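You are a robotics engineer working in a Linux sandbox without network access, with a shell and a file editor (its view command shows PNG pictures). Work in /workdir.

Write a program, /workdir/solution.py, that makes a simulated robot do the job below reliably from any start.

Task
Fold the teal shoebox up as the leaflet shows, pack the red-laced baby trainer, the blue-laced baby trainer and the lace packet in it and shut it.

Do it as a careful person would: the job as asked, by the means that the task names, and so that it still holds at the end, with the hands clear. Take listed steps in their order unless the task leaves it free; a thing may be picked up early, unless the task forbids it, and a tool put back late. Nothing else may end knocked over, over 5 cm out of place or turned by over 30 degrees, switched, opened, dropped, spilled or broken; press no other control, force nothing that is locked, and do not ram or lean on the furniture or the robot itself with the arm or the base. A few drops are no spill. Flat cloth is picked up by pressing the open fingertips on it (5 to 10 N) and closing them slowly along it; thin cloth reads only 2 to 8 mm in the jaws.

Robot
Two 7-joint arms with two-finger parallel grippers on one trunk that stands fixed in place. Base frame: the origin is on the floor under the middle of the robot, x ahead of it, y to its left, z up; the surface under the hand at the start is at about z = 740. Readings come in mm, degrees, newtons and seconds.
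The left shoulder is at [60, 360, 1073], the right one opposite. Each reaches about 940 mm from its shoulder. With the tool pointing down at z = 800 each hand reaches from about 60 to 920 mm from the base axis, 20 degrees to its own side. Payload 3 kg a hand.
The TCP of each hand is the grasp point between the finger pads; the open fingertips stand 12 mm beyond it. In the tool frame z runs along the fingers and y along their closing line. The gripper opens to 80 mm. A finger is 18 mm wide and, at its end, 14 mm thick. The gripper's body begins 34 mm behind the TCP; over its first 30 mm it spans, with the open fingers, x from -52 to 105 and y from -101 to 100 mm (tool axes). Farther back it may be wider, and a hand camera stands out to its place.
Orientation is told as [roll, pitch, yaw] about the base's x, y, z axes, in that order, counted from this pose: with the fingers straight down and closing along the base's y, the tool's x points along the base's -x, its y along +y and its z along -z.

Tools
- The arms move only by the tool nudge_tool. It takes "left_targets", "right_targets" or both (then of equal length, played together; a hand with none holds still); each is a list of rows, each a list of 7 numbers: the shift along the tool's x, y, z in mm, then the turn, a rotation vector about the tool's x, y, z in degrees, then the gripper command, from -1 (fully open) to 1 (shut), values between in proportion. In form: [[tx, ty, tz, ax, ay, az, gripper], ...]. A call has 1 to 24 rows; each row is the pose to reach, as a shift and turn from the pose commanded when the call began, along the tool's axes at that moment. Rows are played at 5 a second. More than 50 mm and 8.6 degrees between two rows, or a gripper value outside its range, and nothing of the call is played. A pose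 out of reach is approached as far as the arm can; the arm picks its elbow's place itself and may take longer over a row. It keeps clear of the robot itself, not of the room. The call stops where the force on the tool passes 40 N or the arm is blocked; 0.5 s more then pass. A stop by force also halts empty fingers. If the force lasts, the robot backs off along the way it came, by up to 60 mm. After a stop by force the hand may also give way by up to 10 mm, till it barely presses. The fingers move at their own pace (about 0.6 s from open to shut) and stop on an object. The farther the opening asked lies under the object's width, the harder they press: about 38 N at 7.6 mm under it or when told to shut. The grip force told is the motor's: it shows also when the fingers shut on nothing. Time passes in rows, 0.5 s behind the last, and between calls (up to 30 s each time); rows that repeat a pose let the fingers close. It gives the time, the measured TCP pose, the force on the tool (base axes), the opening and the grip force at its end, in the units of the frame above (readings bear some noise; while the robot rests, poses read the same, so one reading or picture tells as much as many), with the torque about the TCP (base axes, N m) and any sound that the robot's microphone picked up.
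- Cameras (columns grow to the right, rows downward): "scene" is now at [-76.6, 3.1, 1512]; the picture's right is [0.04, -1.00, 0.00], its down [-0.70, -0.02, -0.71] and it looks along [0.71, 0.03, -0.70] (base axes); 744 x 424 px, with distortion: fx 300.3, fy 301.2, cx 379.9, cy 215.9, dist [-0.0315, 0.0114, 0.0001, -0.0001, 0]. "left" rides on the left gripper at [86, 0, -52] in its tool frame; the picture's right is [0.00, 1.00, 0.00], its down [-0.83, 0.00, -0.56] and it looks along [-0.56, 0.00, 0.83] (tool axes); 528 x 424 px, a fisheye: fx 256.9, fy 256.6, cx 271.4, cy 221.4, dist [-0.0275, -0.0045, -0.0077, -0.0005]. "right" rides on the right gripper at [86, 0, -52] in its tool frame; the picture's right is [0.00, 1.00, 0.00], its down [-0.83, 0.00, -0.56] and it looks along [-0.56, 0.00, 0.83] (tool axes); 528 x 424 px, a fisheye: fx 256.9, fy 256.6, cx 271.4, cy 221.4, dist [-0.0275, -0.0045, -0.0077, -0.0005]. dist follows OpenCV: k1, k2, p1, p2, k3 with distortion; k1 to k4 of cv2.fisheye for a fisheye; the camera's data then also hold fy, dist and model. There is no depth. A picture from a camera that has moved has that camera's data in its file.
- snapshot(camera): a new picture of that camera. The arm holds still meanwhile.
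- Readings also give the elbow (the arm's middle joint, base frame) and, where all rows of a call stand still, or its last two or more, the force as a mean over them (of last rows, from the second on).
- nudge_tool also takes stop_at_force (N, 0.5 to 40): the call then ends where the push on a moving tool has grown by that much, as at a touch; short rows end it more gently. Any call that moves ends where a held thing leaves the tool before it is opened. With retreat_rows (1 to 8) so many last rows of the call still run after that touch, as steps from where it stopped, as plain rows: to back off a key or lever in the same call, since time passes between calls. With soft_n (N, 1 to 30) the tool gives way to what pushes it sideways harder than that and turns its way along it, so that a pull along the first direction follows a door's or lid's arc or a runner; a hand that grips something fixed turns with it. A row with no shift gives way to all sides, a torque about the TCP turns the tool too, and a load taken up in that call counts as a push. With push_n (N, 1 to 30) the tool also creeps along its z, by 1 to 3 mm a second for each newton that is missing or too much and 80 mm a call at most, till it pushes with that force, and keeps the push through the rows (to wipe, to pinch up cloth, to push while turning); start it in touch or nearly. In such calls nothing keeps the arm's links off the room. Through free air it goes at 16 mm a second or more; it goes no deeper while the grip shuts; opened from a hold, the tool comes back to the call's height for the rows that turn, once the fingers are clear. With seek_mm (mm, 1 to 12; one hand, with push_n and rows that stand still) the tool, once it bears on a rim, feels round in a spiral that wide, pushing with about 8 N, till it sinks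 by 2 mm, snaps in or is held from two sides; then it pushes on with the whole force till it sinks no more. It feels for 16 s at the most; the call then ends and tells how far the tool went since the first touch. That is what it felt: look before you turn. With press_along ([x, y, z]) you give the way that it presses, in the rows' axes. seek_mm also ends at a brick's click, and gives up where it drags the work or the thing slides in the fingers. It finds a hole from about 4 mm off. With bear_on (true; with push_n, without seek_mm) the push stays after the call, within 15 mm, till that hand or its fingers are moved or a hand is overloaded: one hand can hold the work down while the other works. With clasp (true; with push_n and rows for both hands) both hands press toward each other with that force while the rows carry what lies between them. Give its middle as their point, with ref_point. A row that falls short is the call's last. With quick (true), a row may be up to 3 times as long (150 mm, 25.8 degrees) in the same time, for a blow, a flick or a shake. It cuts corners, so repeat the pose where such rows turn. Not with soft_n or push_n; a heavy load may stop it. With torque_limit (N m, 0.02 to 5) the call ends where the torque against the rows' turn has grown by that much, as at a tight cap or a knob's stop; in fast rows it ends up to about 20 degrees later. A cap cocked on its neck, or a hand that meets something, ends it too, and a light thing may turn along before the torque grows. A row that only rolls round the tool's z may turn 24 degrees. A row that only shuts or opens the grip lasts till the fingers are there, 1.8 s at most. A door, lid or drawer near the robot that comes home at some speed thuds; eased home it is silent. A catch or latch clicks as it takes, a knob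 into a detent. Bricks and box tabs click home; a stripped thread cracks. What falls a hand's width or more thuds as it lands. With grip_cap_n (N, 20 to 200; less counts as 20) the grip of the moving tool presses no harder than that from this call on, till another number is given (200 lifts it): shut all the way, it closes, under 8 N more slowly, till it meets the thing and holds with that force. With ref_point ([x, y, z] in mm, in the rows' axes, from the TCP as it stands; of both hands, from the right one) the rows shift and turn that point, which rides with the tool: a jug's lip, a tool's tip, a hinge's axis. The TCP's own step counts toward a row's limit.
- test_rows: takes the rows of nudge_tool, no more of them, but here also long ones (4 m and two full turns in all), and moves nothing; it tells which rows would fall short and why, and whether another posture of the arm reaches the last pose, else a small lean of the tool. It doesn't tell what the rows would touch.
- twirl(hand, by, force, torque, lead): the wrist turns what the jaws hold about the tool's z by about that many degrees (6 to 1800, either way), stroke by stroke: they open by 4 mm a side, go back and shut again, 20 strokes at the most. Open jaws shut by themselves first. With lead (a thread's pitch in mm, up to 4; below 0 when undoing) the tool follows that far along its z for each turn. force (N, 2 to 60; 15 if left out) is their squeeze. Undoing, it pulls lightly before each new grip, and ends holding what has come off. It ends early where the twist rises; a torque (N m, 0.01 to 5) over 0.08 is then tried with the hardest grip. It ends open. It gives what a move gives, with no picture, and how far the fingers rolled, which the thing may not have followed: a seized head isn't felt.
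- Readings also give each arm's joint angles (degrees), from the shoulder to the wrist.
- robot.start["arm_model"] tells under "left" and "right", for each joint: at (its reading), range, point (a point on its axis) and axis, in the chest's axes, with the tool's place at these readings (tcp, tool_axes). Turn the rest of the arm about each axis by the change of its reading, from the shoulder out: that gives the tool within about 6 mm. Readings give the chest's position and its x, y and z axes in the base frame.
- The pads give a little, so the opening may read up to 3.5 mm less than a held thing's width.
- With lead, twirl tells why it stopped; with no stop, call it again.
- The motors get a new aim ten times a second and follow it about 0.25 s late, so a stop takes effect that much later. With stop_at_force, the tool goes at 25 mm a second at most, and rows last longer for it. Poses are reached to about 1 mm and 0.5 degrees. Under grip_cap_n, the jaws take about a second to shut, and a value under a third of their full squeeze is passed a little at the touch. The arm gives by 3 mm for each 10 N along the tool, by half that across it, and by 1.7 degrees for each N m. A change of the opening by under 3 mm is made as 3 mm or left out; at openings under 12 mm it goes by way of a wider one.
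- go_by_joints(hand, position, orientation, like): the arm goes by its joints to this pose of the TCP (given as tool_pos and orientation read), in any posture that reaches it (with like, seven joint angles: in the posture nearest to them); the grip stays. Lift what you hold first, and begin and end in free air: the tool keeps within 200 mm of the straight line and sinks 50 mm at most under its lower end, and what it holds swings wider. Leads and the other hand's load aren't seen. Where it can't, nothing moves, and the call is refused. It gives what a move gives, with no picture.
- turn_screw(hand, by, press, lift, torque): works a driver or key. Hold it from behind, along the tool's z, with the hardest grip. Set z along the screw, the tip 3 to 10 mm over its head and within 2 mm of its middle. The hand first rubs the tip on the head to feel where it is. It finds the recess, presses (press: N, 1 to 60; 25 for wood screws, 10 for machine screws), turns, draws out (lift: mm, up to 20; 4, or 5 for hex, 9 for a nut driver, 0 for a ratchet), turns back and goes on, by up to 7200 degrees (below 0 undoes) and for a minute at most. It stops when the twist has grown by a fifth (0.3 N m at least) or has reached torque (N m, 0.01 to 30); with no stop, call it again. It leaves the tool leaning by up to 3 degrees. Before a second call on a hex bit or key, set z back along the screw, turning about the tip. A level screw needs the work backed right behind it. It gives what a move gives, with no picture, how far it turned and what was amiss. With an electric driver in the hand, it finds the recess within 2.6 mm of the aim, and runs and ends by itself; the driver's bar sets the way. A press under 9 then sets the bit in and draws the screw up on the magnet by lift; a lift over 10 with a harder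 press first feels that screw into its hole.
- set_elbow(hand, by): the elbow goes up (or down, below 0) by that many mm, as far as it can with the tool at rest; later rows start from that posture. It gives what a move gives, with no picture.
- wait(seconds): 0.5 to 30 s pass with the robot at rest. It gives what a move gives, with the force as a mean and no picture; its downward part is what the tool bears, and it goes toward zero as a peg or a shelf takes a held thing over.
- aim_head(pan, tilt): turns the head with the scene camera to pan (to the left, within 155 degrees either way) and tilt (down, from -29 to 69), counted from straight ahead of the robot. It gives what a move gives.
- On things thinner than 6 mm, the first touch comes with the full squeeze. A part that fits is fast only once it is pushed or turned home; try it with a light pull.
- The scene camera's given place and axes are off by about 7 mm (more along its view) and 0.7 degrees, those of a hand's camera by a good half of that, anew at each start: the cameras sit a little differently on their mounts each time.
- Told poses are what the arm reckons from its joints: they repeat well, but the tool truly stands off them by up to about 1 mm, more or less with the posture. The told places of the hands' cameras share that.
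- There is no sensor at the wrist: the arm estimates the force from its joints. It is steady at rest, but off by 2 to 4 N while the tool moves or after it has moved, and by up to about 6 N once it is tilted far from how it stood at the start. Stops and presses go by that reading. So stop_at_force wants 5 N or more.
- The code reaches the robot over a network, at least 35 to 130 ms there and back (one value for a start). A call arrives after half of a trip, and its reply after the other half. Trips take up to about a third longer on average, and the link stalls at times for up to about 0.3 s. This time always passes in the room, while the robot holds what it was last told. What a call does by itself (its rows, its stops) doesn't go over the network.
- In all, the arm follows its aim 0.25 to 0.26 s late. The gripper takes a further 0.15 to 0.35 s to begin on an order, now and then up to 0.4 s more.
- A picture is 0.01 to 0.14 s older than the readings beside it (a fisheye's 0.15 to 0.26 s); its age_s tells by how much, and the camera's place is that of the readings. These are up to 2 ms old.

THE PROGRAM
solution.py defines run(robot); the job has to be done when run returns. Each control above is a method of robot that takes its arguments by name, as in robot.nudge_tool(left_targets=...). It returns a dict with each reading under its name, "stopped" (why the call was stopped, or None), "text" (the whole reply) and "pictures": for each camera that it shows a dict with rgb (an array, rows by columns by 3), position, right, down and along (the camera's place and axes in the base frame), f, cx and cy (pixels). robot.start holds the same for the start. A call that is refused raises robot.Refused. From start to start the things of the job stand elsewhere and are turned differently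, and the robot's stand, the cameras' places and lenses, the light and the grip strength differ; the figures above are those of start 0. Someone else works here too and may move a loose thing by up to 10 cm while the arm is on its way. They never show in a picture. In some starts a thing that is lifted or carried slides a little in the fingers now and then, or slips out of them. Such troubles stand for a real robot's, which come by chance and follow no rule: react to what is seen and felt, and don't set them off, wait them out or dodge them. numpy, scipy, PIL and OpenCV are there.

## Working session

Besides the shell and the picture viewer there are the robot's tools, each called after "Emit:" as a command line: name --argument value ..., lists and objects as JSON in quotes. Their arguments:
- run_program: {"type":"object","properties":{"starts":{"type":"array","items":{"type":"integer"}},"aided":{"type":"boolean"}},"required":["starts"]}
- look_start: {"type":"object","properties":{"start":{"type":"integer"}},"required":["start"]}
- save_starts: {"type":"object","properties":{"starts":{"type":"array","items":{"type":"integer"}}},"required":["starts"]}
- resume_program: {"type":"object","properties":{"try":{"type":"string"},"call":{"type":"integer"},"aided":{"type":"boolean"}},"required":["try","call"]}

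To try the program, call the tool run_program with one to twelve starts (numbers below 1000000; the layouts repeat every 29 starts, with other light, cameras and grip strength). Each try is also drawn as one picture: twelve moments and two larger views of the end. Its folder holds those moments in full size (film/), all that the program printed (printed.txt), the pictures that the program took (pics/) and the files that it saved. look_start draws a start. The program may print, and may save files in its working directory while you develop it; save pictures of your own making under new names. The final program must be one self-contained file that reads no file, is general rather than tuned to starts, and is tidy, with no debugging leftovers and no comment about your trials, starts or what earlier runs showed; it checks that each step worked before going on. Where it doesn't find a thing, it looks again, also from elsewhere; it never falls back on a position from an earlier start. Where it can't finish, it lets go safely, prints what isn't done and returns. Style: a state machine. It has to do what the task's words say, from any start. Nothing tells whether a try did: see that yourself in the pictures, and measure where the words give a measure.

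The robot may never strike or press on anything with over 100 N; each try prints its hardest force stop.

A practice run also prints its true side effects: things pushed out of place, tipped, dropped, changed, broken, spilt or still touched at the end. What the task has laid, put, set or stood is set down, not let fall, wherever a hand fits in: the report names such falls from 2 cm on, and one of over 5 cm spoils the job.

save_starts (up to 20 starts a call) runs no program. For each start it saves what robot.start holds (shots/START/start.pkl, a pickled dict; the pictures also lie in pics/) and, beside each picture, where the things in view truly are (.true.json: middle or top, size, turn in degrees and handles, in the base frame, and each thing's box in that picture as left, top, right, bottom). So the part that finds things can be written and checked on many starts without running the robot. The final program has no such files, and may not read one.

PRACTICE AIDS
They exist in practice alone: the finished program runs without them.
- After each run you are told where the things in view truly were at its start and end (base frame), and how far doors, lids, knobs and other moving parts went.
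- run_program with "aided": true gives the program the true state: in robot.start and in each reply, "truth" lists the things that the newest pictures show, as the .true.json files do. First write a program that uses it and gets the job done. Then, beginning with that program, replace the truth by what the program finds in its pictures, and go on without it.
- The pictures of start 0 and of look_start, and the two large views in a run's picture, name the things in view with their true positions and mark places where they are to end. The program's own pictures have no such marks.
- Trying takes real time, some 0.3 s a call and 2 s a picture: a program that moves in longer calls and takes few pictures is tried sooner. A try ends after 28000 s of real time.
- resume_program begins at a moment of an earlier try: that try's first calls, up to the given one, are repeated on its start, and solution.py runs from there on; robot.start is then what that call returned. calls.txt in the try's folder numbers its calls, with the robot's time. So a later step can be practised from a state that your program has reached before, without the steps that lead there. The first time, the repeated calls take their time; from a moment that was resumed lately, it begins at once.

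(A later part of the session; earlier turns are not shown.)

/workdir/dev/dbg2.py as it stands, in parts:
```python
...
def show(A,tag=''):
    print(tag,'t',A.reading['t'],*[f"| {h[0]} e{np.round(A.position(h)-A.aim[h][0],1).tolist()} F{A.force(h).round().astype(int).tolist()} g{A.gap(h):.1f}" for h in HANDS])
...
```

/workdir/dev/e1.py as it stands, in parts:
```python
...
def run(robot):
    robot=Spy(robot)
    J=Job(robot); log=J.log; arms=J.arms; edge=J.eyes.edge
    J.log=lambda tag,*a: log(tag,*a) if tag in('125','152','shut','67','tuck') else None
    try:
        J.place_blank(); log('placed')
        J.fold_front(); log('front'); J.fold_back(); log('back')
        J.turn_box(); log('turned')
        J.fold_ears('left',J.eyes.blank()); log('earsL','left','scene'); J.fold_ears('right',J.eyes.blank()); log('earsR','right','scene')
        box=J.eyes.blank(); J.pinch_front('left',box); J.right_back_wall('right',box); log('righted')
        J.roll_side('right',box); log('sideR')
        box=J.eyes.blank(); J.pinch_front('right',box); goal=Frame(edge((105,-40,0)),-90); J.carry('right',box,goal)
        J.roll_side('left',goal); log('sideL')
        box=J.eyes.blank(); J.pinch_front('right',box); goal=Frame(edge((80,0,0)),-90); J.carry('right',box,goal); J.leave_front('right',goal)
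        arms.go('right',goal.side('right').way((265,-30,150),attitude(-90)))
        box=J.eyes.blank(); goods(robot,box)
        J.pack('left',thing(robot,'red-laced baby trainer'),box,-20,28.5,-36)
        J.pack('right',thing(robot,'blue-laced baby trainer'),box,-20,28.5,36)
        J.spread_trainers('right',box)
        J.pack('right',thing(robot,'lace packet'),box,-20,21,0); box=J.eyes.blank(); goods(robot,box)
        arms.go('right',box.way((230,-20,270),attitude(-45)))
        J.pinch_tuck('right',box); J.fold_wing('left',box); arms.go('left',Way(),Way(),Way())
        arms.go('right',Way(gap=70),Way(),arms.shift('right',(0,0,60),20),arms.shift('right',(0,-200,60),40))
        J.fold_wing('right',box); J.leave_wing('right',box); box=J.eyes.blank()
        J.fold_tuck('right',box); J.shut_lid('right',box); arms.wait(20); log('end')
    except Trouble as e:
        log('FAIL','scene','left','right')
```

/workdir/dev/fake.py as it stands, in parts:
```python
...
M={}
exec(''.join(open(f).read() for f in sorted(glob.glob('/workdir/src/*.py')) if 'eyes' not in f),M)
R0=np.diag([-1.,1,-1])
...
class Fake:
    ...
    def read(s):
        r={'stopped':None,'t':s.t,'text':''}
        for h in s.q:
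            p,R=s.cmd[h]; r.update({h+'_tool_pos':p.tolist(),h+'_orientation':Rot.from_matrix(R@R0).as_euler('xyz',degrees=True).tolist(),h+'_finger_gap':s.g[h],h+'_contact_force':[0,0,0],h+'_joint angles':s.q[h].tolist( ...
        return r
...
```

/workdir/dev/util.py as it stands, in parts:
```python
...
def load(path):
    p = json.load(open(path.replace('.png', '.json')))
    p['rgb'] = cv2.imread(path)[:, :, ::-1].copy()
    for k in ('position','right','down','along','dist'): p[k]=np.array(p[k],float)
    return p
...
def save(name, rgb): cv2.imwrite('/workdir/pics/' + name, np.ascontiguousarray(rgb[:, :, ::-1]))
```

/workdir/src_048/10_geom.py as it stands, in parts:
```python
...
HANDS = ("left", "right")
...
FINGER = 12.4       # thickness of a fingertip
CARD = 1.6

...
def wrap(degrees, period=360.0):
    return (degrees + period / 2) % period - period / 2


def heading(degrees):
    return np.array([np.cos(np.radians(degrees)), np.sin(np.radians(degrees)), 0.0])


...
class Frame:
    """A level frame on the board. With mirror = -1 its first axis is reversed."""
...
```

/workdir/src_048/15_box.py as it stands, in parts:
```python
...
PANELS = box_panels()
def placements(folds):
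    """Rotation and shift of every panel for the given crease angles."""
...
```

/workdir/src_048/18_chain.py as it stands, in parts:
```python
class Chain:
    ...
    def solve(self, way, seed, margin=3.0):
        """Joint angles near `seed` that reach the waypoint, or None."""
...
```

View /tmp/v.png

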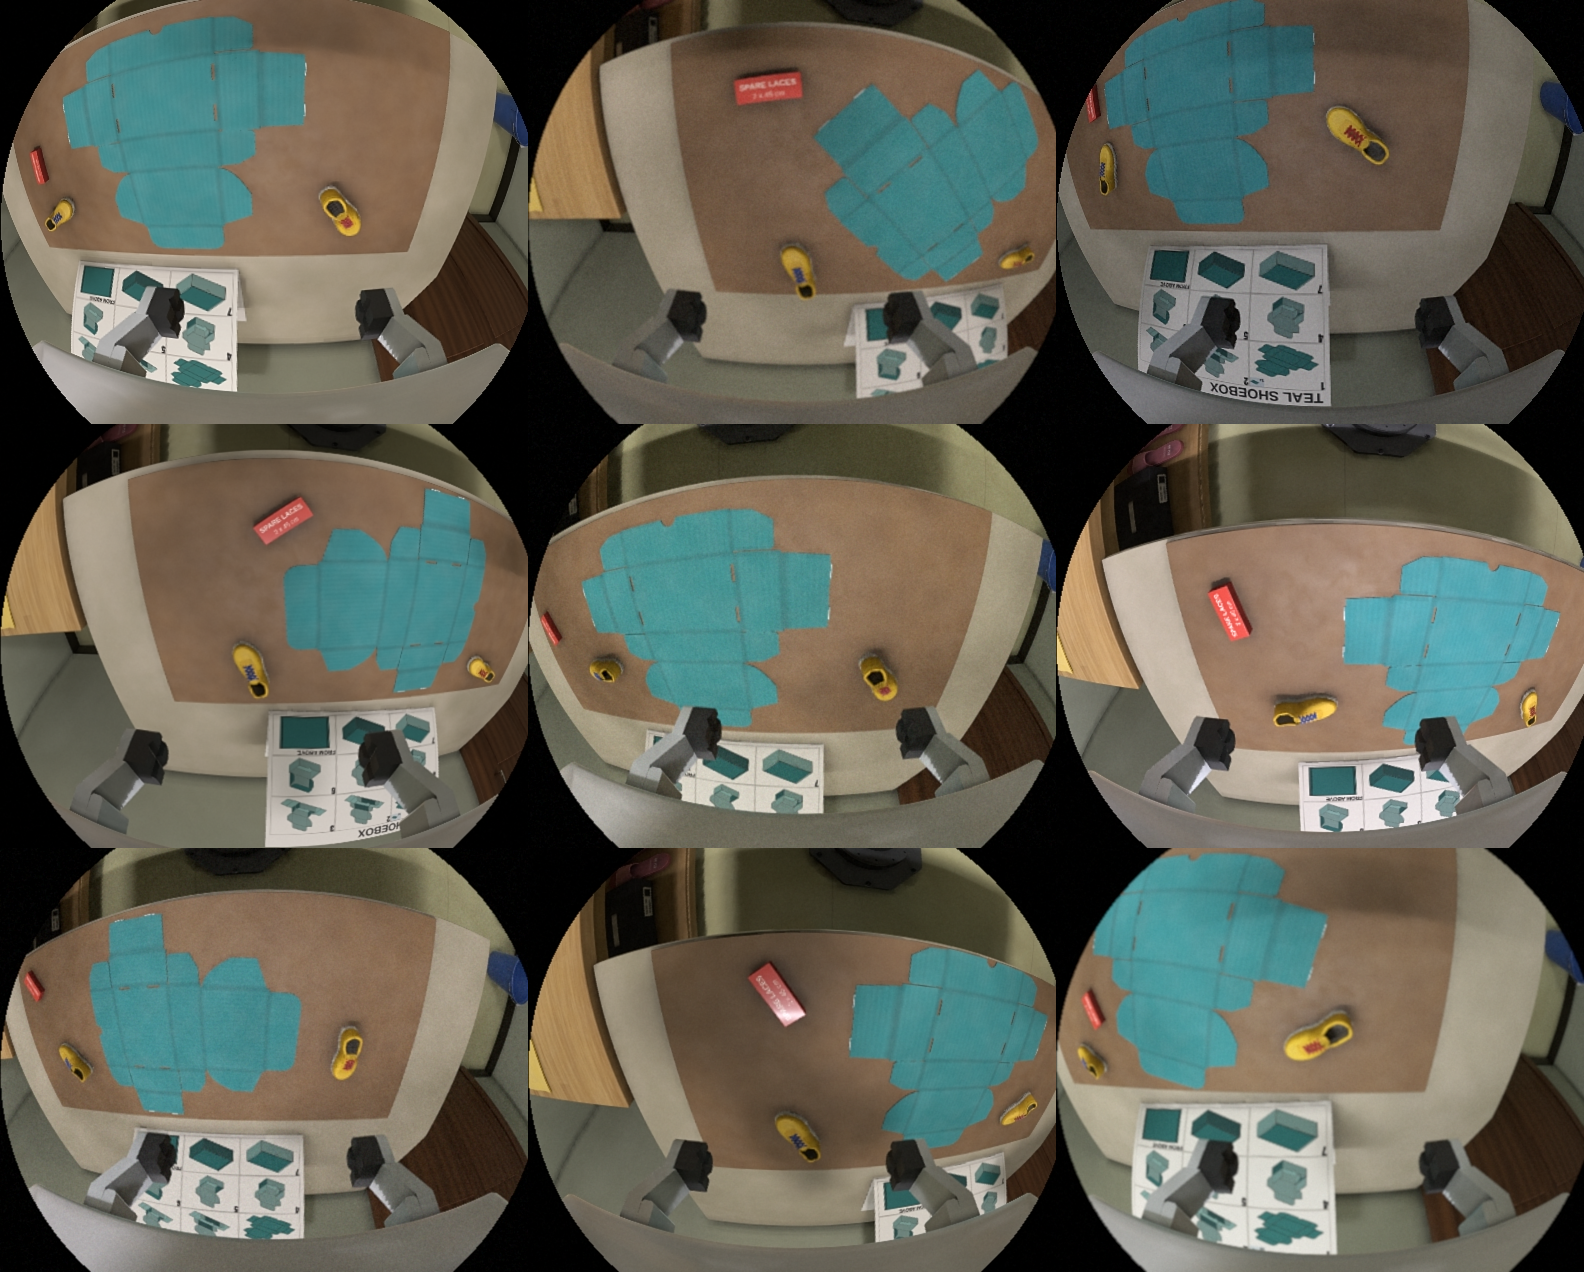

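```bash
cd /workdir
cat > src/25_view.py <<'E'


class View:
    """A hand camera's picture. `mount` corrects the camera's told place: three shifts (mm), three turns (degrees)."""

    def __init__(self, picture, mount):
        self.mount = mount
        self.rgb = np.asarray(picture["rgb"], np.float32)
        self.told = np.array(picture["position"], float), np.array([picture[k] for k in ("right", "down", "along")]).T
        self.focal, self.centre = np.array([picture["f"], picture["fy"]]), np.array([picture["cx"], picture["cy"]])
        self.angles = np.linspace(0, 1.25, 500)
        self.radii = self.angles * np.polyval([*picture["dist"][::-1], 1], self.angles ** 2)
        red, green, blue = np.moveaxis(cv2.GaussianBlur(self.rgb, (0, 0), 0.7), 2, 0)
        self.light = red + green + blue + 15
        self.tealness = green + blue - 2 * red
        self.teal = (self.tealness > 0.17 * self.light) & (green > 0.7 * blue) & (green > 1.2 * red)
        self.vivid = np.ptp([red, green, blue], axis=0) > 0.07 * self.light
        self.redness = (red - green) / self.light

    def place(self, mount=None):
        mount = self.mount if mount is None else mount
        position, axes = self.told
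        return position + axes @ mount[:3], axes @ Rotation.from_rotvec(np.radians(mount[3:])).as_matrix()

    def project(self, points, mount=None):
        position, axes = self.place(mount)
        seen = (np.asarray(points, float) - position) @ axes
        aside = np.hypot(seen[..., 0], seen[..., 1]) + 1e-9
        radius = np.interp(np.arctan2(aside, seen[..., 2]), self.angles, self.radii)
        return seen[..., :2] * (radius / aside)[..., None] * self.focal + self.centre

    def rays(self, pixels):
        flat = (np.asarray(pixels, float) - self.centre) / self.focal
        radius = np.hypot(flat[..., 0], flat[..., 1]) + 1e-9
        angle = np.interp(radius, self.radii, self.angles)
        return np.concatenate([flat * (np.sin(angle) / radius)[..., None], np.cos(angle)[..., None]], -1) @ self.place()[1].T

    def ground(self, pixels, height=0.0):
        """Where the pixels' rays meet the level `height` over the board."""
        position, rays = self.place()[0], self.rays(pixels)
        return position + rays * ((BOARD + height - position[2]) / np.minimum(rays[..., 2:], -0.05))

    def sample(self, layer, pixels):
        pixels = np.asarray(pixels, np.float32)
        return cv2.remap(layer.astype(np.float32), pixels[..., 0], pixels[..., 1], cv2.INTER_LINEAR)


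def blobs(mask, least):
    """The connected parts of a mask with that many pixels at least, the largest first."""
    count, labels, stats, _ = cv2.connectedComponentsWithStats(mask.astype(np.uint8))
    order = sorted(range(1, count), key=lambda label: -stats[label, cv2.CC_STAT_AREA])
    return [labels == label for label in order if stats[label, cv2.CC_STAT_AREA] >= least]


def pixels_of(mask):
    return np.argwhere(mask)[:, ::-1].astype(float)


def settle(errors, values, centre, spread, scale, rounds=3):
    """Robust least squares: makes errors(values) small, with each value kept about `spread` near `centre`."""
    values = np.array(values, float)
    for _ in range(rounds):
        now = errors(values)
        slopes = np.array([(errors(values + 0.05 * step) - now) / 0.05 for step in np.eye(len(values))]).T
        weights = 1 / (scale ** 2 + now ** 2)
        values -= np.linalg.solve(slopes.T @ (slopes * weights[:, None]) + np.diag(spread ** -2.0),
                                  slopes.T @ (weights * now) + (values - centre) / spread ** 2)
    return values
E
sed -i 's/^CARD = 1.6/CARD = 1.6\nBOARD = 746.0       # height of the board that the things lie on/' src/10_geom.py
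cat > dev/lib.py <<'E'
import glob,pickle,json,time,sys
exec(''.join(open(f).read() for f in sorted(glob.glob('/workdir/src/*.py'))))
def shot(s):
    st=pickle.load(open(f'/workdir/shots/{s}/start.pkl','rb')); T={}
    for c in('scene','left','right'): T.update({t['name']:t for t in json.load(open(f'/workdir/shots/{s}/pics/000_{c}.true.json'))['things']})
    return st,T
def put(rgb,name='/tmp/v.png'): cv2.imwrite(name,np.ascontiguousarray(np.clip(rgb,0,255).astype(np.uint8)[:,:,::-1]))
def grid(ims,n):
    ims=ims+[ims[0]*0]*(-len(ims)%n); return np.vstack([np.hstack(ims[i:i+n]) for i in range(0,len(ims),n)])
E
cat > /tmp/p1.py <<'E'
exec(open('/workdir/dev/lib.py').read())
ims=[]
for s in range(0,29,2):
    st,T=shot(s); v=View(st['pictures']['left'],np.zeros(6))
    X,Y=np.meshgrid(np.arange(330,480),np.arange(420,-100,-1),indexing='ij')
    im=v.sample(v.rgb,v.project(np.dstack([X,Y,X*0+746])))[::-1].copy()
    cv2.putText(im,str(s),(3,15),0,.5,(255,255,255)); im[::10,:8]=255; ims.append(im)
put(grid(ims,3))
E
python3 /tmp/p1.py
```

```text
(no output)
```

View /tmp/v.png

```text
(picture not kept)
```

```bash
cd /workdir && cat > src/28_shape.py <<'E'


def rim_points(outline, step):
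    """Points along a panel's outline, and the direction of the outline at each."""
    corners = np.array([(*corner, CARD / 2) for corner in outline])
    points, directions = [], []
    for start, end in zip(corners, np.roll(corners, -1, 0)):
        length = np.linalg.norm(end - start)
        count = int(np.ceil(length / step))
        points += list(np.linspace(start, end, count, endpoint=False))
        directions += [(end - start) / length] * count
    return np.array(points), np.array(directions)


RIMS = {name: rim_points(panel[3], 7.0) for name, panel in PANELS.items()}


class Box(Frame):
    """The box as it stands: the frame of its floor and the angles of its creases."""

    def __init__(self, origin, yaw, folds=None):
        super().__init__((origin[0], origin[1], BOARD), yaw)
        self.folds = dict(folds or {})

    def changed(self, shift=(0, 0, 0), twist=0.0, **folds):
        return Box(self.origin + shift, self.yaw + twist, {**self.folds, **folds})

    def values(self, creases):
        return np.array([*self.origin[:2], self.yaw, *(self.folds.get(name, 0.0) for name in creases)])

    def with_values(self, values, creases):
        return Box(values[:2], values[2], {**self.folds, **dict(zip(creases, values[3:]))})

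    def rims(self, ahead=0.0):
        """The outline points of every panel in the base frame, `ahead` mm along the outline."""
        placed = placements(self.folds)
        return [self((points + ahead * directions) @ placed[name][0].T + placed[name][1])
                for name, (points, directions) in RIMS.items()]

    def silhouette(self, view):
        canvas = np.zeros(view.teal.shape, np.uint8)
        for rim in self.rims():
            cv2.fillPoly(canvas, [np.round(view.project(rim) * 8).astype(np.int32)], 1, shift=3)
        return canvas > 0

    def misfit(self, views):
        """The pixels that contradict this box, as a share of the card that the views show."""
        wrong = 0
        for view in views:
            drawn = self.silhouette(view)
            wrong += np.count_nonzero(view.card & ~drawn) + np.count_nonzero(drawn & view.vivid & ~view.teal)
        return wrong / max(1, sum(np.count_nonzero(view.card) for view in views))

    def edges(self, view, reach):
        """Which outline points lie on the silhouette, their normals in the picture, and the card's edge seen there."""
        pixels, ahead = (view.project(np.vstack(self.rims(step))) for step in (2.0, 2.5))
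        normals = (ahead - pixels)[:, ::-1] * (1, -1)
        normals /= np.linalg.norm(normals, axis=1, keepdims=True) + 1e-9
        covered = view.sample(self.silhouette(view), pixels[:, None] + normals[:, None] * np.array([[2.0], [-2.0]])) > 0.5
        normals[covered[:, 0]] *= -1
        steps = np.arange(-reach - 3, reach + 3.1, 0.5)
        lines = pixels[:, None] + normals[:, None] * steps[:, None]
        inside = view.sample(view.card, lines) > 0.5
        leaving = inside[:, :-1] & ~inside[:, 1:] & (abs(steps[:-1]) <= reach)
        nearest = np.argmin(np.where(leaving, abs(steps[:-1]), np.inf), 1)
        fall = np.maximum(-np.diff(view.sample(view.tealness, lines)), 0) ** 2 + 1e-6
        fall *= abs(steps[:-1] - steps[nearest, None]) <= 2.5
        found = pixels + normals * (fall @ (steps[:-1] + 0.25) / fall.sum(1))[:, None]
        beyond = view.sample(view.vivid, found[:, None] + normals[:, None] * 3)[:, 0] > 0.5
        chosen = (covered[:, 0] != covered[:, 1]) & leaving.any(1) & beyond
        return chosen, normals[chosen], found[chosen]

    def centred(self, views):
        """This box, shifted so that its silhouettes lie on the card."""
        shifts = []
        for view in views:
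            drawn = self.silhouette(view)[::3, ::3]
            if drawn.any() and view.card[::3, ::3].any():
                seen, own = (view.ground(3 * pixels_of(mask).mean(0), 20) for mask in (view.card[::3, ::3], drawn))
                shifts.append(seen - own)
        return self.changed(np.mean(shifts, 0)) if shifts else self

    def searched(self, views):
        """This box at the place and in the direction that fit the views best."""
        start = self.centred(views).centred(views)
        tries = (start.changed(twist=twist).centred(views).centred(views) for twist in range(0, 360, 15))
        return min(tries, key=lambda box: box.misfit(views))

    def fitted(self, views, creases=(), reaches=(16, 8, 4, 3)):
        """This box with its place, its direction and the named creases fitted to the card's edges."""
        box, centre = self, np.r_[self.values(creases), 0]
        spread = np.array([50, 50, 30, *[8] * len(creases), 0.5])
        for reach in reaches:
            edges = [box.edges(view, reach) for view in views]

            def errors(values):
                points = np.vstack(self.with_values(values, creases).rims(2.0))
                return np.concatenate([np.sum((view.project(points[chosen]) - found) * normals, 1)
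                                       for view, (chosen, normals, found) in zip(views, edges)]) + values[-1]

            box = self.with_values(settle(errors, np.r_[box.values(creases), 0], centre, spread, reach / 4, 2), creases)
        return box


def calibrate(box, views):
    """Corrects the mounts of {hand: views} by the flat blank, which they show from several sides."""
    values = centre = np.r_[box.values(()), np.zeros(13)]
    spread = np.array([50, 50, 30, *[3, 3, 3, 0.4, 0.4, 0.4] * 2, 0.5])
    pairs = [(view, slice(3 + 6 * index, 9 + 6 * index)) for index, hand in enumerate(HANDS) for view in views[hand]]
    for reach in (12, 6, 3, 3):
        edges = [box.edges(view, reach) for view, _ in pairs]

        def errors(values):
            points = np.vstack(box.with_values(values, ()).rims(2.0))
            return np.concatenate([np.sum((view.project(points[chosen], values[part]) - found) * normals, 1)
                                   for (view, part), (chosen, normals, found) in zip(pairs, edges)]) + values[-1]

        values = settle(errors, values, centre, spread, reach / 2, 2)
        box = box.with_values(values, ())
        for view, part in pairs:
            view.mount[:] = values[part]
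    return box
E
python3 - <<'E'
s=open('/workdir/src/25_view.py').read()
s=s.replace("""        self.redness = (red - green) / self.light
""","""        self.redness = (red - green) / self.light
        parts = blobs(self.teal, 150)
        self.card = sum((part for part in parts if part.sum() > parts[0].sum() / 3), np.zeros(self.teal.shape)) > 0
""")
open('/workdir/src/25_view.py','w').write(s)
E
cat > /tmp/p2.py <<'E'
exec(open('/workdir/dev/lib.py').read())
ims=[]
for s in range(29):
    st,T=shot(s); t0=time.time(); V={h:[View(st['pictures'][h],np.zeros(6))] for h in HANDS}; views=V['left']+V['right']
    b=Box((560,0),0).searched(views); t1=time.time(); b=b.fitted(views); t2=time.time(); m=b.misfit(views); c=calibrate(b,V); t=T['teal shoebox']
    print(s,np.round(b.origin[:2]-t['centre'][:2],1),round(wrap(b.yaw-t['yaw']),1),'%.3f'%m,'|',np.round(c.origin[:2]-t['centre'][:2],1),round(wrap(c.yaw-t['yaw']),1),'%.3f'%c.misfit(views),views[0].mount.round(1),'%.1f %.1f %.1f'%(t1-t0,t2-t1,time.time()-t2))
E
python3 /tmp/p2.py
```

```text
0 [1.  0.9] -0.2 0.026 | [ 1.7 -1.5] -0.4 0.012 [ 0.2  1.9 -3.4 -0.3  0.  -0.2] 0.2 0.0 0.1
1 [-1.8  1.2] -0.7 0.032 | [-1.1 -0.4] -0.3 0.017 [ 1.2  0.9 -2.   0.3 -0.3 -0.2] 0.1 0.0 0.1
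2 [-0.2 -4.6] -0.7 0.048 | [ 3.2 -1.6] -0.6 0.012 [-1.3  3.6 -8.3  0.  -0.3  0.3] 0.1 0.0 0.1
3 [-1.2 -6.9] -0.4 0.030 | [-2.6 -2.8] -0.6 0.016 [ 1.9 -0.6  0.9  0.1  0.3  0.3] 0.1 0.0 0.1
4 [-2.9 -1. ] -1.1 0.044 | [-2.2 -2. ] -0.3 0.020 [-0.1  0.2 -2.4  0.2 -0.5 -0. ] 0.1 0.0 0.1
5 [ 4.5 -0.6] 0.2 0.046 | [-2.3  0.2] -0.2 0.008 [ 1.3 -2.2 -2.8  0.3 -0.2  0.3] 0.1 0.0 0.1
6 [-2.   3.9] 0.1 0.031 | [-0.4  3.7] -0.1 0.022 [ 0.4 -2.9  0.3 -0.2  0.1  0.3] 0.1 0.0 0.1
7 [-0.5 -2.5] 0.5 0.015 | [-1.5 -3.6] 0.5 0.012 [-1.5 -0.6  0.6  0.   0.   0. ] 0.1 0.0 0.1
8 [1.3 1.6] 0.3 0.015 | [-0.1  2.6] 0.5 0.011 [-0.2 -1.7  4.6  0.3 -0.1 -0.1] 0.1 0.0 0.1
9 [-1.6 -0.3] 0.0 0.070 | [ 2.6 -0.7] -0.1 0.029 [ 4.   5.3 -8.3  0.1 -0.2  0.1] 0.1 0.0 0.1
10 [-2.1 -1.5] -0.1 0.029 | [2.7 2.3] 0.3 0.008 [-0.5  1.1  5.7 -0.1  0.3 -0.4] 0.1 0.0 0.1
11 [-1.6  3.7] -0.1 0.042 | [ 0.1 -0.3] -0.4 0.013 [-2.3  3.5 -2.7  0.  -0.3 -0.4] 0.1 0.0 0.1
12 [-3.7  2.2] -0.2 0.028 | [-2.   1.2] -0.1 0.019 [ 0.8  1.7 -3.4  0.1 -0.1  0. ] 0.1 0.0 0.1
13 [-2.2 -0.5] 0.1 0.010 | [-2.3 -1.9] 0.1 0.008 [-0.   0.  -0.8 -0.  -0.  -0.3] 0.1 0.0 0.1
14 [-1.7  0.1] -0.1 0.031 | [-0.1  2.4] 0.2 0.017 [ 1.   1.1 -0.5  0.   0.3 -0.1] 0.1 0.0 0.1
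15 [ 1.8 -1.7] -0.5 0.030 | [ 3.2 -1.3] -0.0 0.013 [ 0.5 -0.9 -2.1 -0.  -0.1  0. ] 0.1 0.0 0.1
16 [ 3.9 -7. ] -0.1 0.036 | [ 2.4 -4.2] -0.5 0.018 [ 1.7 -0.2 -2.3  0.1  0.   0.6] 0.1 0.0 0.1
17 [-8.3  1.6] -0.5 0.038 | [-2.6 -5.2] -0.6 0.012 [ 0.1  0.4 -6.9 -0.3 -0.1  0. ] 0.1 0.0 0.1
18 [-10.4   0.4] -0.1 0.040 | [-3.8  0.8] 0.1 0.012 [-1.5  0.8  4.9 -0.4  0.3 -0.2] 0.1 0.0 0.1
19 [-2.7  1.4] -0.2 0.025 | [-3.5  2. ] -0.3 0.023 [-1.3 -1.3  2.6 -0.2  0.2 -0.3] 0.1 0.0 0.1
20 [-0.3  2.4] -0.1 0.018 | [-1.3  1.7] 0.1 0.012 [ 0.6 -3.6  2.6  0.  -0.3 -0.1] 0.1 0.0 0.1
21 [-2.6  1.7] -0.4 0.013 | [-1.8  0.6] -0.6 0.012 [ 0.8  0.1  0.9 -0.2 -0.1 -0.1] 0.1 0.0 0.1
22 [ 1.2 -4.6] -0.0 0.021 | [ 1.5 -2. ] 0.1 0.013 [ 1.4 -2.7  5.5  0.3  0.1 -0.3] 0.1 0.0 0.1
23 [0.1 0.3] 0.7 0.027 | [-3.1  0.3] 0.7 0.013 [-1.6 -0.   3.6 -0.1  0.4  0.3] 0.1 0.0 0.1
24 [ 1.2 -2.4] 0.0 0.025 | [ 0.9 -1.9] 0.1 0.021 [ 0.8 -0.5  0.5  0.1 -0.1  0.1] 0.1 0.0 0.1
25 [-1.9  1.2] -0.8 0.024 | [-0.8  2.1] -0.3 0.015 [ 0.3 -3.5  4.8  0.1 -0.2  0.1] 0.1 0.0 0.1
26 [-0.6 -0.4] -0.3 0.012 | [-1.3 -0.2] -0.3 0.012 [ 0.2  0.4  0.9  0.2 -0.   0.1] 0.1 0.0 0.1
27 [3.4 1. ] -0.6 0.038 | [ 2.9 -5. ] -0.4 0.012 [ 1.4  3.6 -9.   0.4 -0.3  0.3] 0.1 0.0 0.1
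28 [2.3 0.2] 0.4 0.017 | [-1.6  0.6] 0.4 0.016 [-1.7 -0.9  2.6  0.3 -0.1  0.2] 0.1 0.0 0.1
```

```bash
cd /workdir && cat > /tmp/p3.py <<'E'
exec(open('/workdir/dev/lib.py').read())
ims=[]
for s in range(29):
    st,T=shot(s)
    for h,n in (('left','red-laced baby trainer'),('right','blue-laced baby trainer'),('right','lace packet')):
        if n=='lace packet' and s%2: continue
        v=View(st['pictures'][h],np.zeros(6)); c=v.project(T[n]['centre'])
        ims.append((n,cv2.resize(cv2.getRectSubPix(st['pictures'][h]['rgb'],(80,80),tuple(c)),(160,160),interpolation=cv2.INTER_CUBIC)))
put(grid([i for n,i in sorted(ims,key=lambda a:a[0])][:70],10))
E
python3 /tmp/p3.py; ls runs/044_start8/pics runs/046_start8/pics | grep -E "(left|right).png" | tr '\n' ' '
```

```text
247_left.png 249_left.png 243_right.png 251_right.png 266_right.png 268_left.png 269_right.png 284_right.png 286_left.png 287_right.png 291_right.png 293_left.png 294_right.png 308_right.png 310_left.png 311_right.png 
```

View /tmp/v.png

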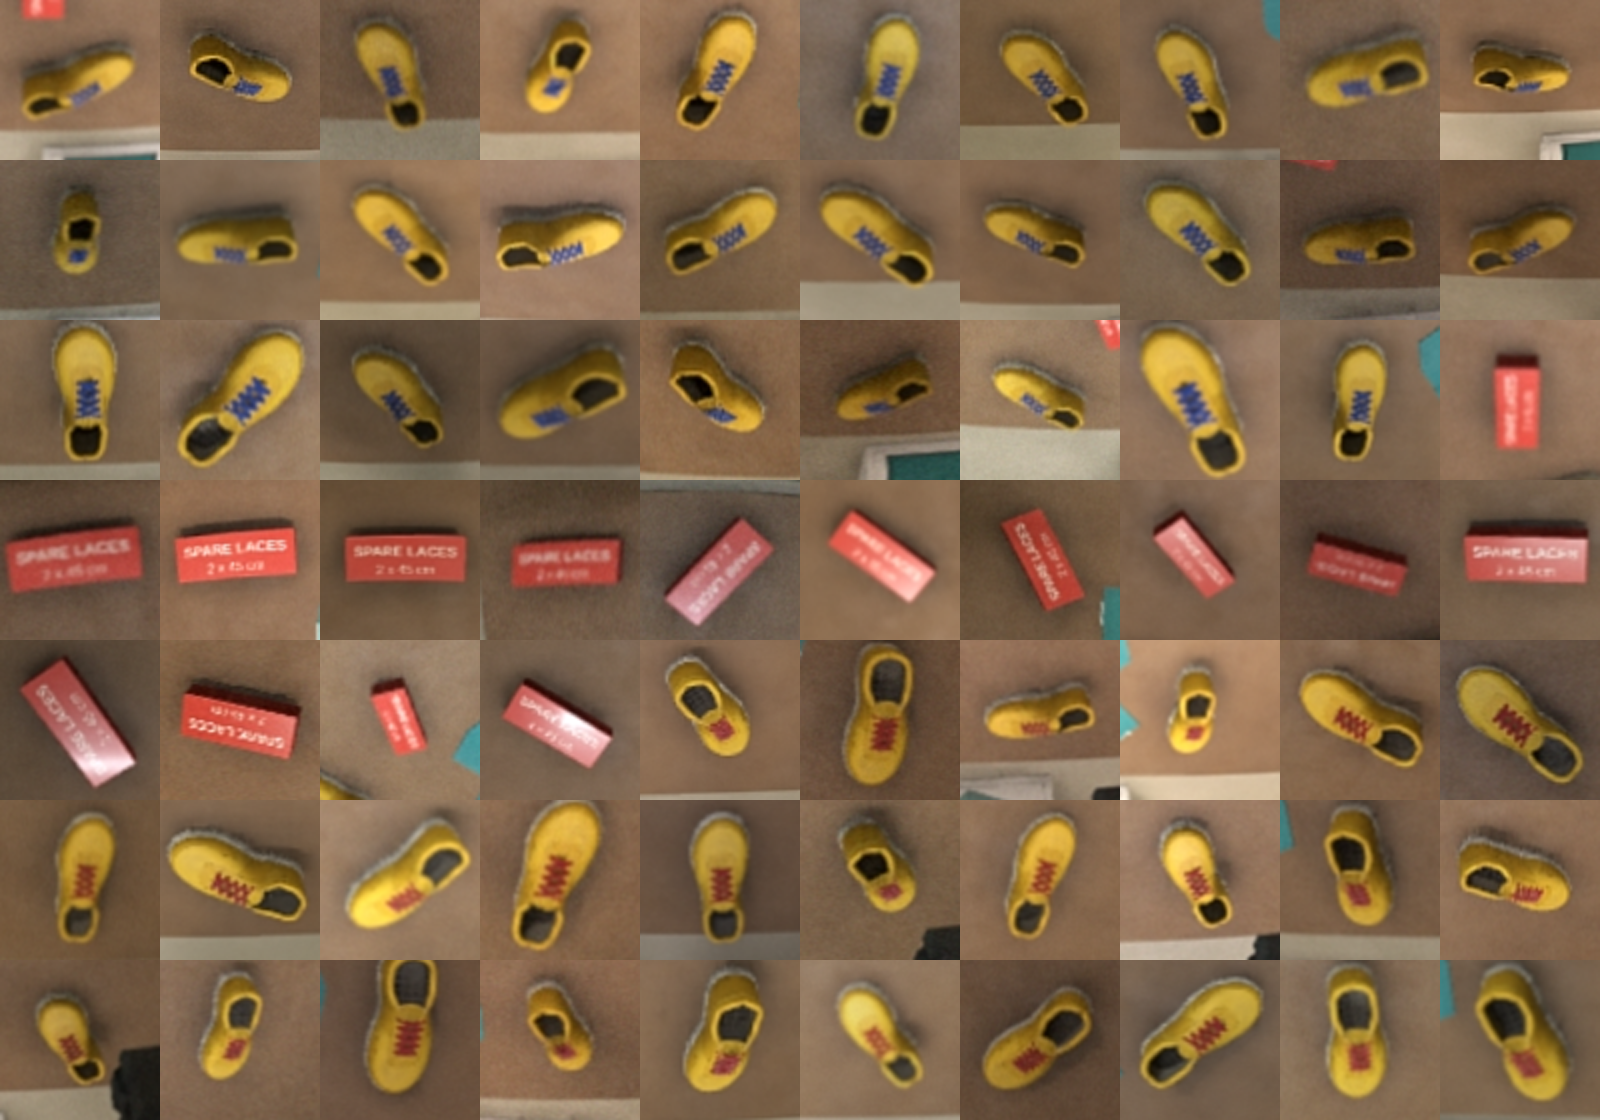

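```bash
cd /workdir && python3 - <<'E'
s=open('/workdir/src/25_view.py').read()
s=s.replace("""        self.redness = (red - green) / self.light
""","""        self.brownness = (red - green) / self.light
        self.yellow = (green - blue > 0.19 * self.light) & (red > green) & (red - green < 0.8 * (green - blue))
        self.red = red - green - 1.5 * np.maximum(green - blue, 0) > 0.09 * self.light
        self.blue = (blue > 1.25 * green) & (blue > 1.15 * red)
""")
open('/workdir/src/25_view.py','w').write(s)
E
cat > /tmp/p3.py <<'E'
exec(open('/workdir/dev/lib.py').read())
ims=[]
for s in range(29):
    st,T=shot(s)
    for h,n in (('left','red-laced baby trainer'),('right','blue-laced baby trainer'),('right','lace packet')):
        if n=='lace packet' and s%2: continue
        v=View(st['pictures'][h],np.zeros(6)); c=v.project(T[n]['centre'])
        im=(v.rgb*.4).astype(np.uint8); im[v.yellow]=(255,255,0); im[v.red]=(255,0,0); im[v.blue]=(0,0,255)
        x,y=np.round(c).astype(int); im=np.pad(im,((40,40),(40,40),(0,0)))[y:y+80,x:x+80]
        ims.append((n,cv2.resize(im,(120,120),interpolation=cv2.INTER_NEAREST)))
put(grid([i for n,i in sorted(ims,key=lambda a:a[0])][:72],12))
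E
python3 /tmp/p3.py; python3 -c "
from PIL import Image
W=Image.new('RGB',(1584,424))
for i,f in enumerate(['044_start8/pics/247_left','046_start8/pics/268_left','046_start8/pics/310_left']): W.paste(Image.open(f'runs/{f}.png'),(528*i,0))
W.save('/tmp/w.png')"
```

```text
(no output)
```

View /tmp/v.png

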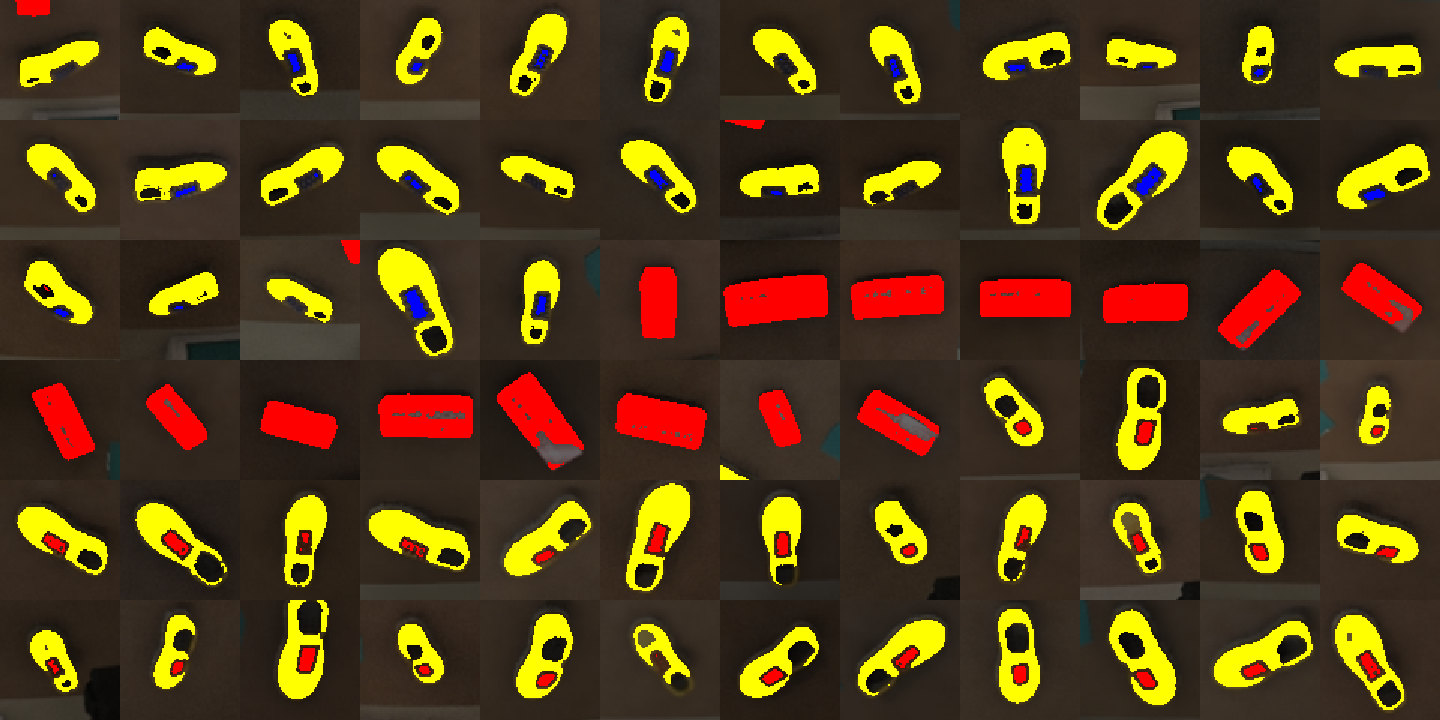

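```bash
cd /workdir && python3 - <<'E'
s=open('/workdir/src/25_view.py').read()
a=s.index('class View:'); b=s.index('    def project(')
s=s[:a]+'''class View:
    """A hand camera's picture. `mount` corrects the camera's told place: three shifts (mm), three turns (degrees)."""

    def __init__(self, picture, mount, gains=1.0):
        self.mount = mount
        self.told = np.array(picture["position"], float), np.array([picture[k] for k in ("right", "down", "along")]).T
        self.focal, self.centre = np.array([picture["f"], picture["fy"]]), np.array([picture["cx"], picture["cy"]])
        self.angles = np.linspace(0, 1.25, 500)
        self.radii = self.angles * np.polyval([*picture["dist"][::-1], 1], self.angles ** 2)
        self.rgb = cv2.GaussianBlur(np.float32(picture["rgb"] * np.asarray(gains)), (0, 0), 0.7)
        red, green, blue = np.moveaxis(self.rgb, 2, 0)
        light = red + green + blue + 15
        self.vivid = np.ptp(self.rgb, axis=2) > 0.07 * light
        self.tealness, self.brownness = green + blue - 2 * red, (red - green) / light
        self.teal = (self.tealness > 0.17 * light) & (green > 0.7 * blue) & (green > 1.2 * red)
        self.yellow = (green - blue > 0.17 * light) & (red > green) & (red - green < 0.9 * (green - blue))
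        self.red = red - green - 1.5 * np.maximum(green - blue, 0) > 0.08 * light
        self.blue = (blue - green > 0.025 * light) & (blue > red)
        parts = blobs(self.teal, 150)
        self.card = sum((part for part in parts if part.sum() > parts[0].sum() / 3), np.zeros(self.teal.shape)) > 0

    def place(self, mount=None):
        mount = self.mount if mount is None else mount
        position, axes = self.told
        return position + axes @ mount[:3], axes @ Rotation.from_rotvec(np.radians(mount[3:])).as_matrix()

'''+s[b:]
s=s.replace('''    def sample(''','''    def balance(self):
        """Gains for the three colours that give the board its known brown."""
        ahead, aside = np.meshgrid(np.arange(460, 810, 10), np.arange(-380, 381, 10))
        pixels = self.project(np.dstack([ahead, aside, np.full(ahead.shape, BOARD)]))
        colours = self.sample(self.rgb, pixels)[self.sample(self.vivid & ~self.teal, pixels) > 0.9]
        return BROWN / np.median(colours, 0) if len(colours) > 100 else np.ones(3)

    def sample(''')
s="\n\nBROWN = np.array([140.0, 103.0, 80.0])\n"+s
open('/workdir/src/25_view.py','w').write(s)
E
cat >> dev/lib.py <<'E'
def startview(st,h):
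    p=st['pictures'][h]; return View(p,np.zeros(6),View(p,np.zeros(6)).balance())
E
sed -i "s/v=View(st\['pictures'\]\[h\],np.zeros(6))/v=startview(st,h)/" /tmp/p3.py; python3 /tmp/p3.py
```

```text
(no output)
```

View /tmp/v.png

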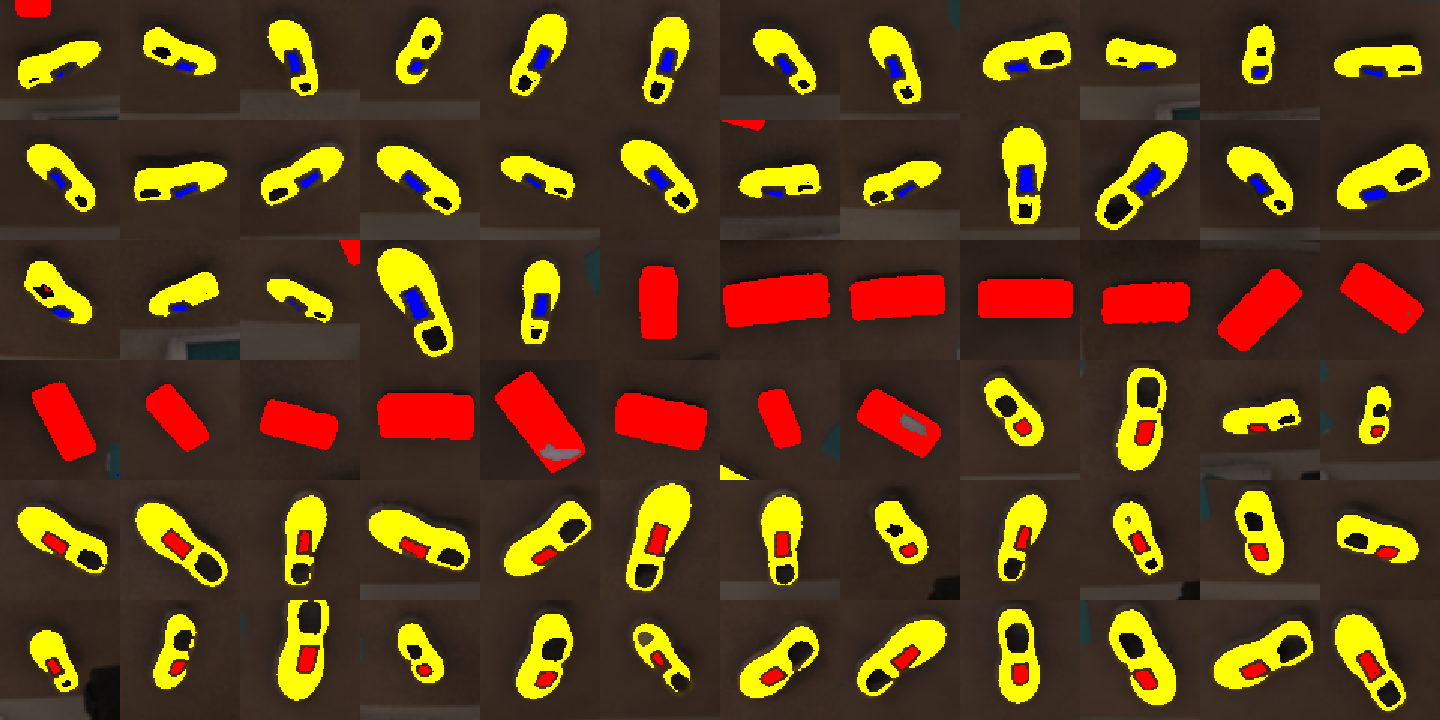

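```bash
cd /workdir && cat > /tmp/p4.py <<'E'
exec(open('/workdir/dev/lib.py').read())
from scipy.optimize import least_squares
DIRS=np.array([heading(a)[:2] for a in range(0,360,12)])
D=[]
for s in range(29):
    st,T=shot(s); V={h:[startview(st,h)] for h in HANDS}; t=T['teal shoebox']
    b=calibrate(Box(t['centre'],t['yaw']).fitted(V['left']+V['right']),V)
    for h,n in (('left','red-laced baby trainer'),('right','blue-laced baby trainer')):
        v=V[h][0]; c=v.project(T[n]['centre'])
        m=min(blobs(v.yellow,150),key=lambda m:np.linalg.norm(pixels_of(m).mean(0)-c)); P=pixels_of(m)
        hull=cv2.fillConvexPoly(np.zeros(m.shape,np.uint8),cv2.convexHull(P.astype(np.int32)),1)>0
        lace=pixels_of(hull&(v.red if h=='left' else v.blue)).mean(0)
        dark=pixels_of(hull&~v.yellow&~v.red&~v.blue&(v.rgb.sum(2)<0.7*np.median(v.rgb.sum(2)[m])))
        D.append((v,np.array(T[n]['centre'][:2])+b.origin[:2]-t['centre'][:2],T[n]['yaw'],(P@DIRS.T).max(0),lace,dark.mean(0)))
H0=np.array([(5,51,8),(14,44,8),(21,22,7),(15,-40,7),(7,-50,7),(7,48,17),(16,25,20),(6,0,36),(12,-20,38),(12,-42,38),(6,-50,38)],float)
def res(x):
    H=x[:33].reshape(-1,3); H=np.vstack([H,H*(-1,1,1)]); out=[]
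    for i,(v,c,yaw,sup,lace,dark) in enumerate(D):
        o=x[36+3*i:39+3*i]; F=Frame([*(c+o[:2]),746],yaw+o[2])
        out+= [(v.project(F(H))@DIRS.T).max(0)+x[33]-sup, o/np.array([4,4,1.2]), .5*(v.project(F((0,x[34],x[35])))-lace)]
    return np.concatenate(out+[(x[:33]-H0.ravel())/5])
r=least_squares(res,np.r_[H0.ravel(),.5,10,30,np.zeros(3*len(D))],loss='soft_l1',max_nfev=25)
print(r.x[:33].reshape(-1,3).round(1).tolist(),r.x[33:36],np.sqrt(np.mean(r.fun**2)),r.x[36:].reshape(-1,3).std(0),r.x[36:].reshape(-1,3).mean(0))
E
time python3 /tmp/p4.py
```

```text
[[5.4, 51.6, 10.4], [16.6, 43.3, 11.6], [21.9, 25.5, 8.7], [14.9, -43.1, 10.3], [6.7, -51.0, 10.2], [7.2, 50.4, 15.9], [21.1, 30.7, 17.5], [6.0, 0.0, 36.0], [12.3, -18.7, 36.2], [15.0, -43.4, 34.6], [8.2, -49.9, 36.4]] [-1.27315151  6.32033489 32.58967964] 0.46758334912009053 [0.9332818  0.8799862  1.45563088] [-0.07432103 -0.15632387 -0.08121068]
real	0m15.790s
user	0m17.169s
sys	0m0.384s
```

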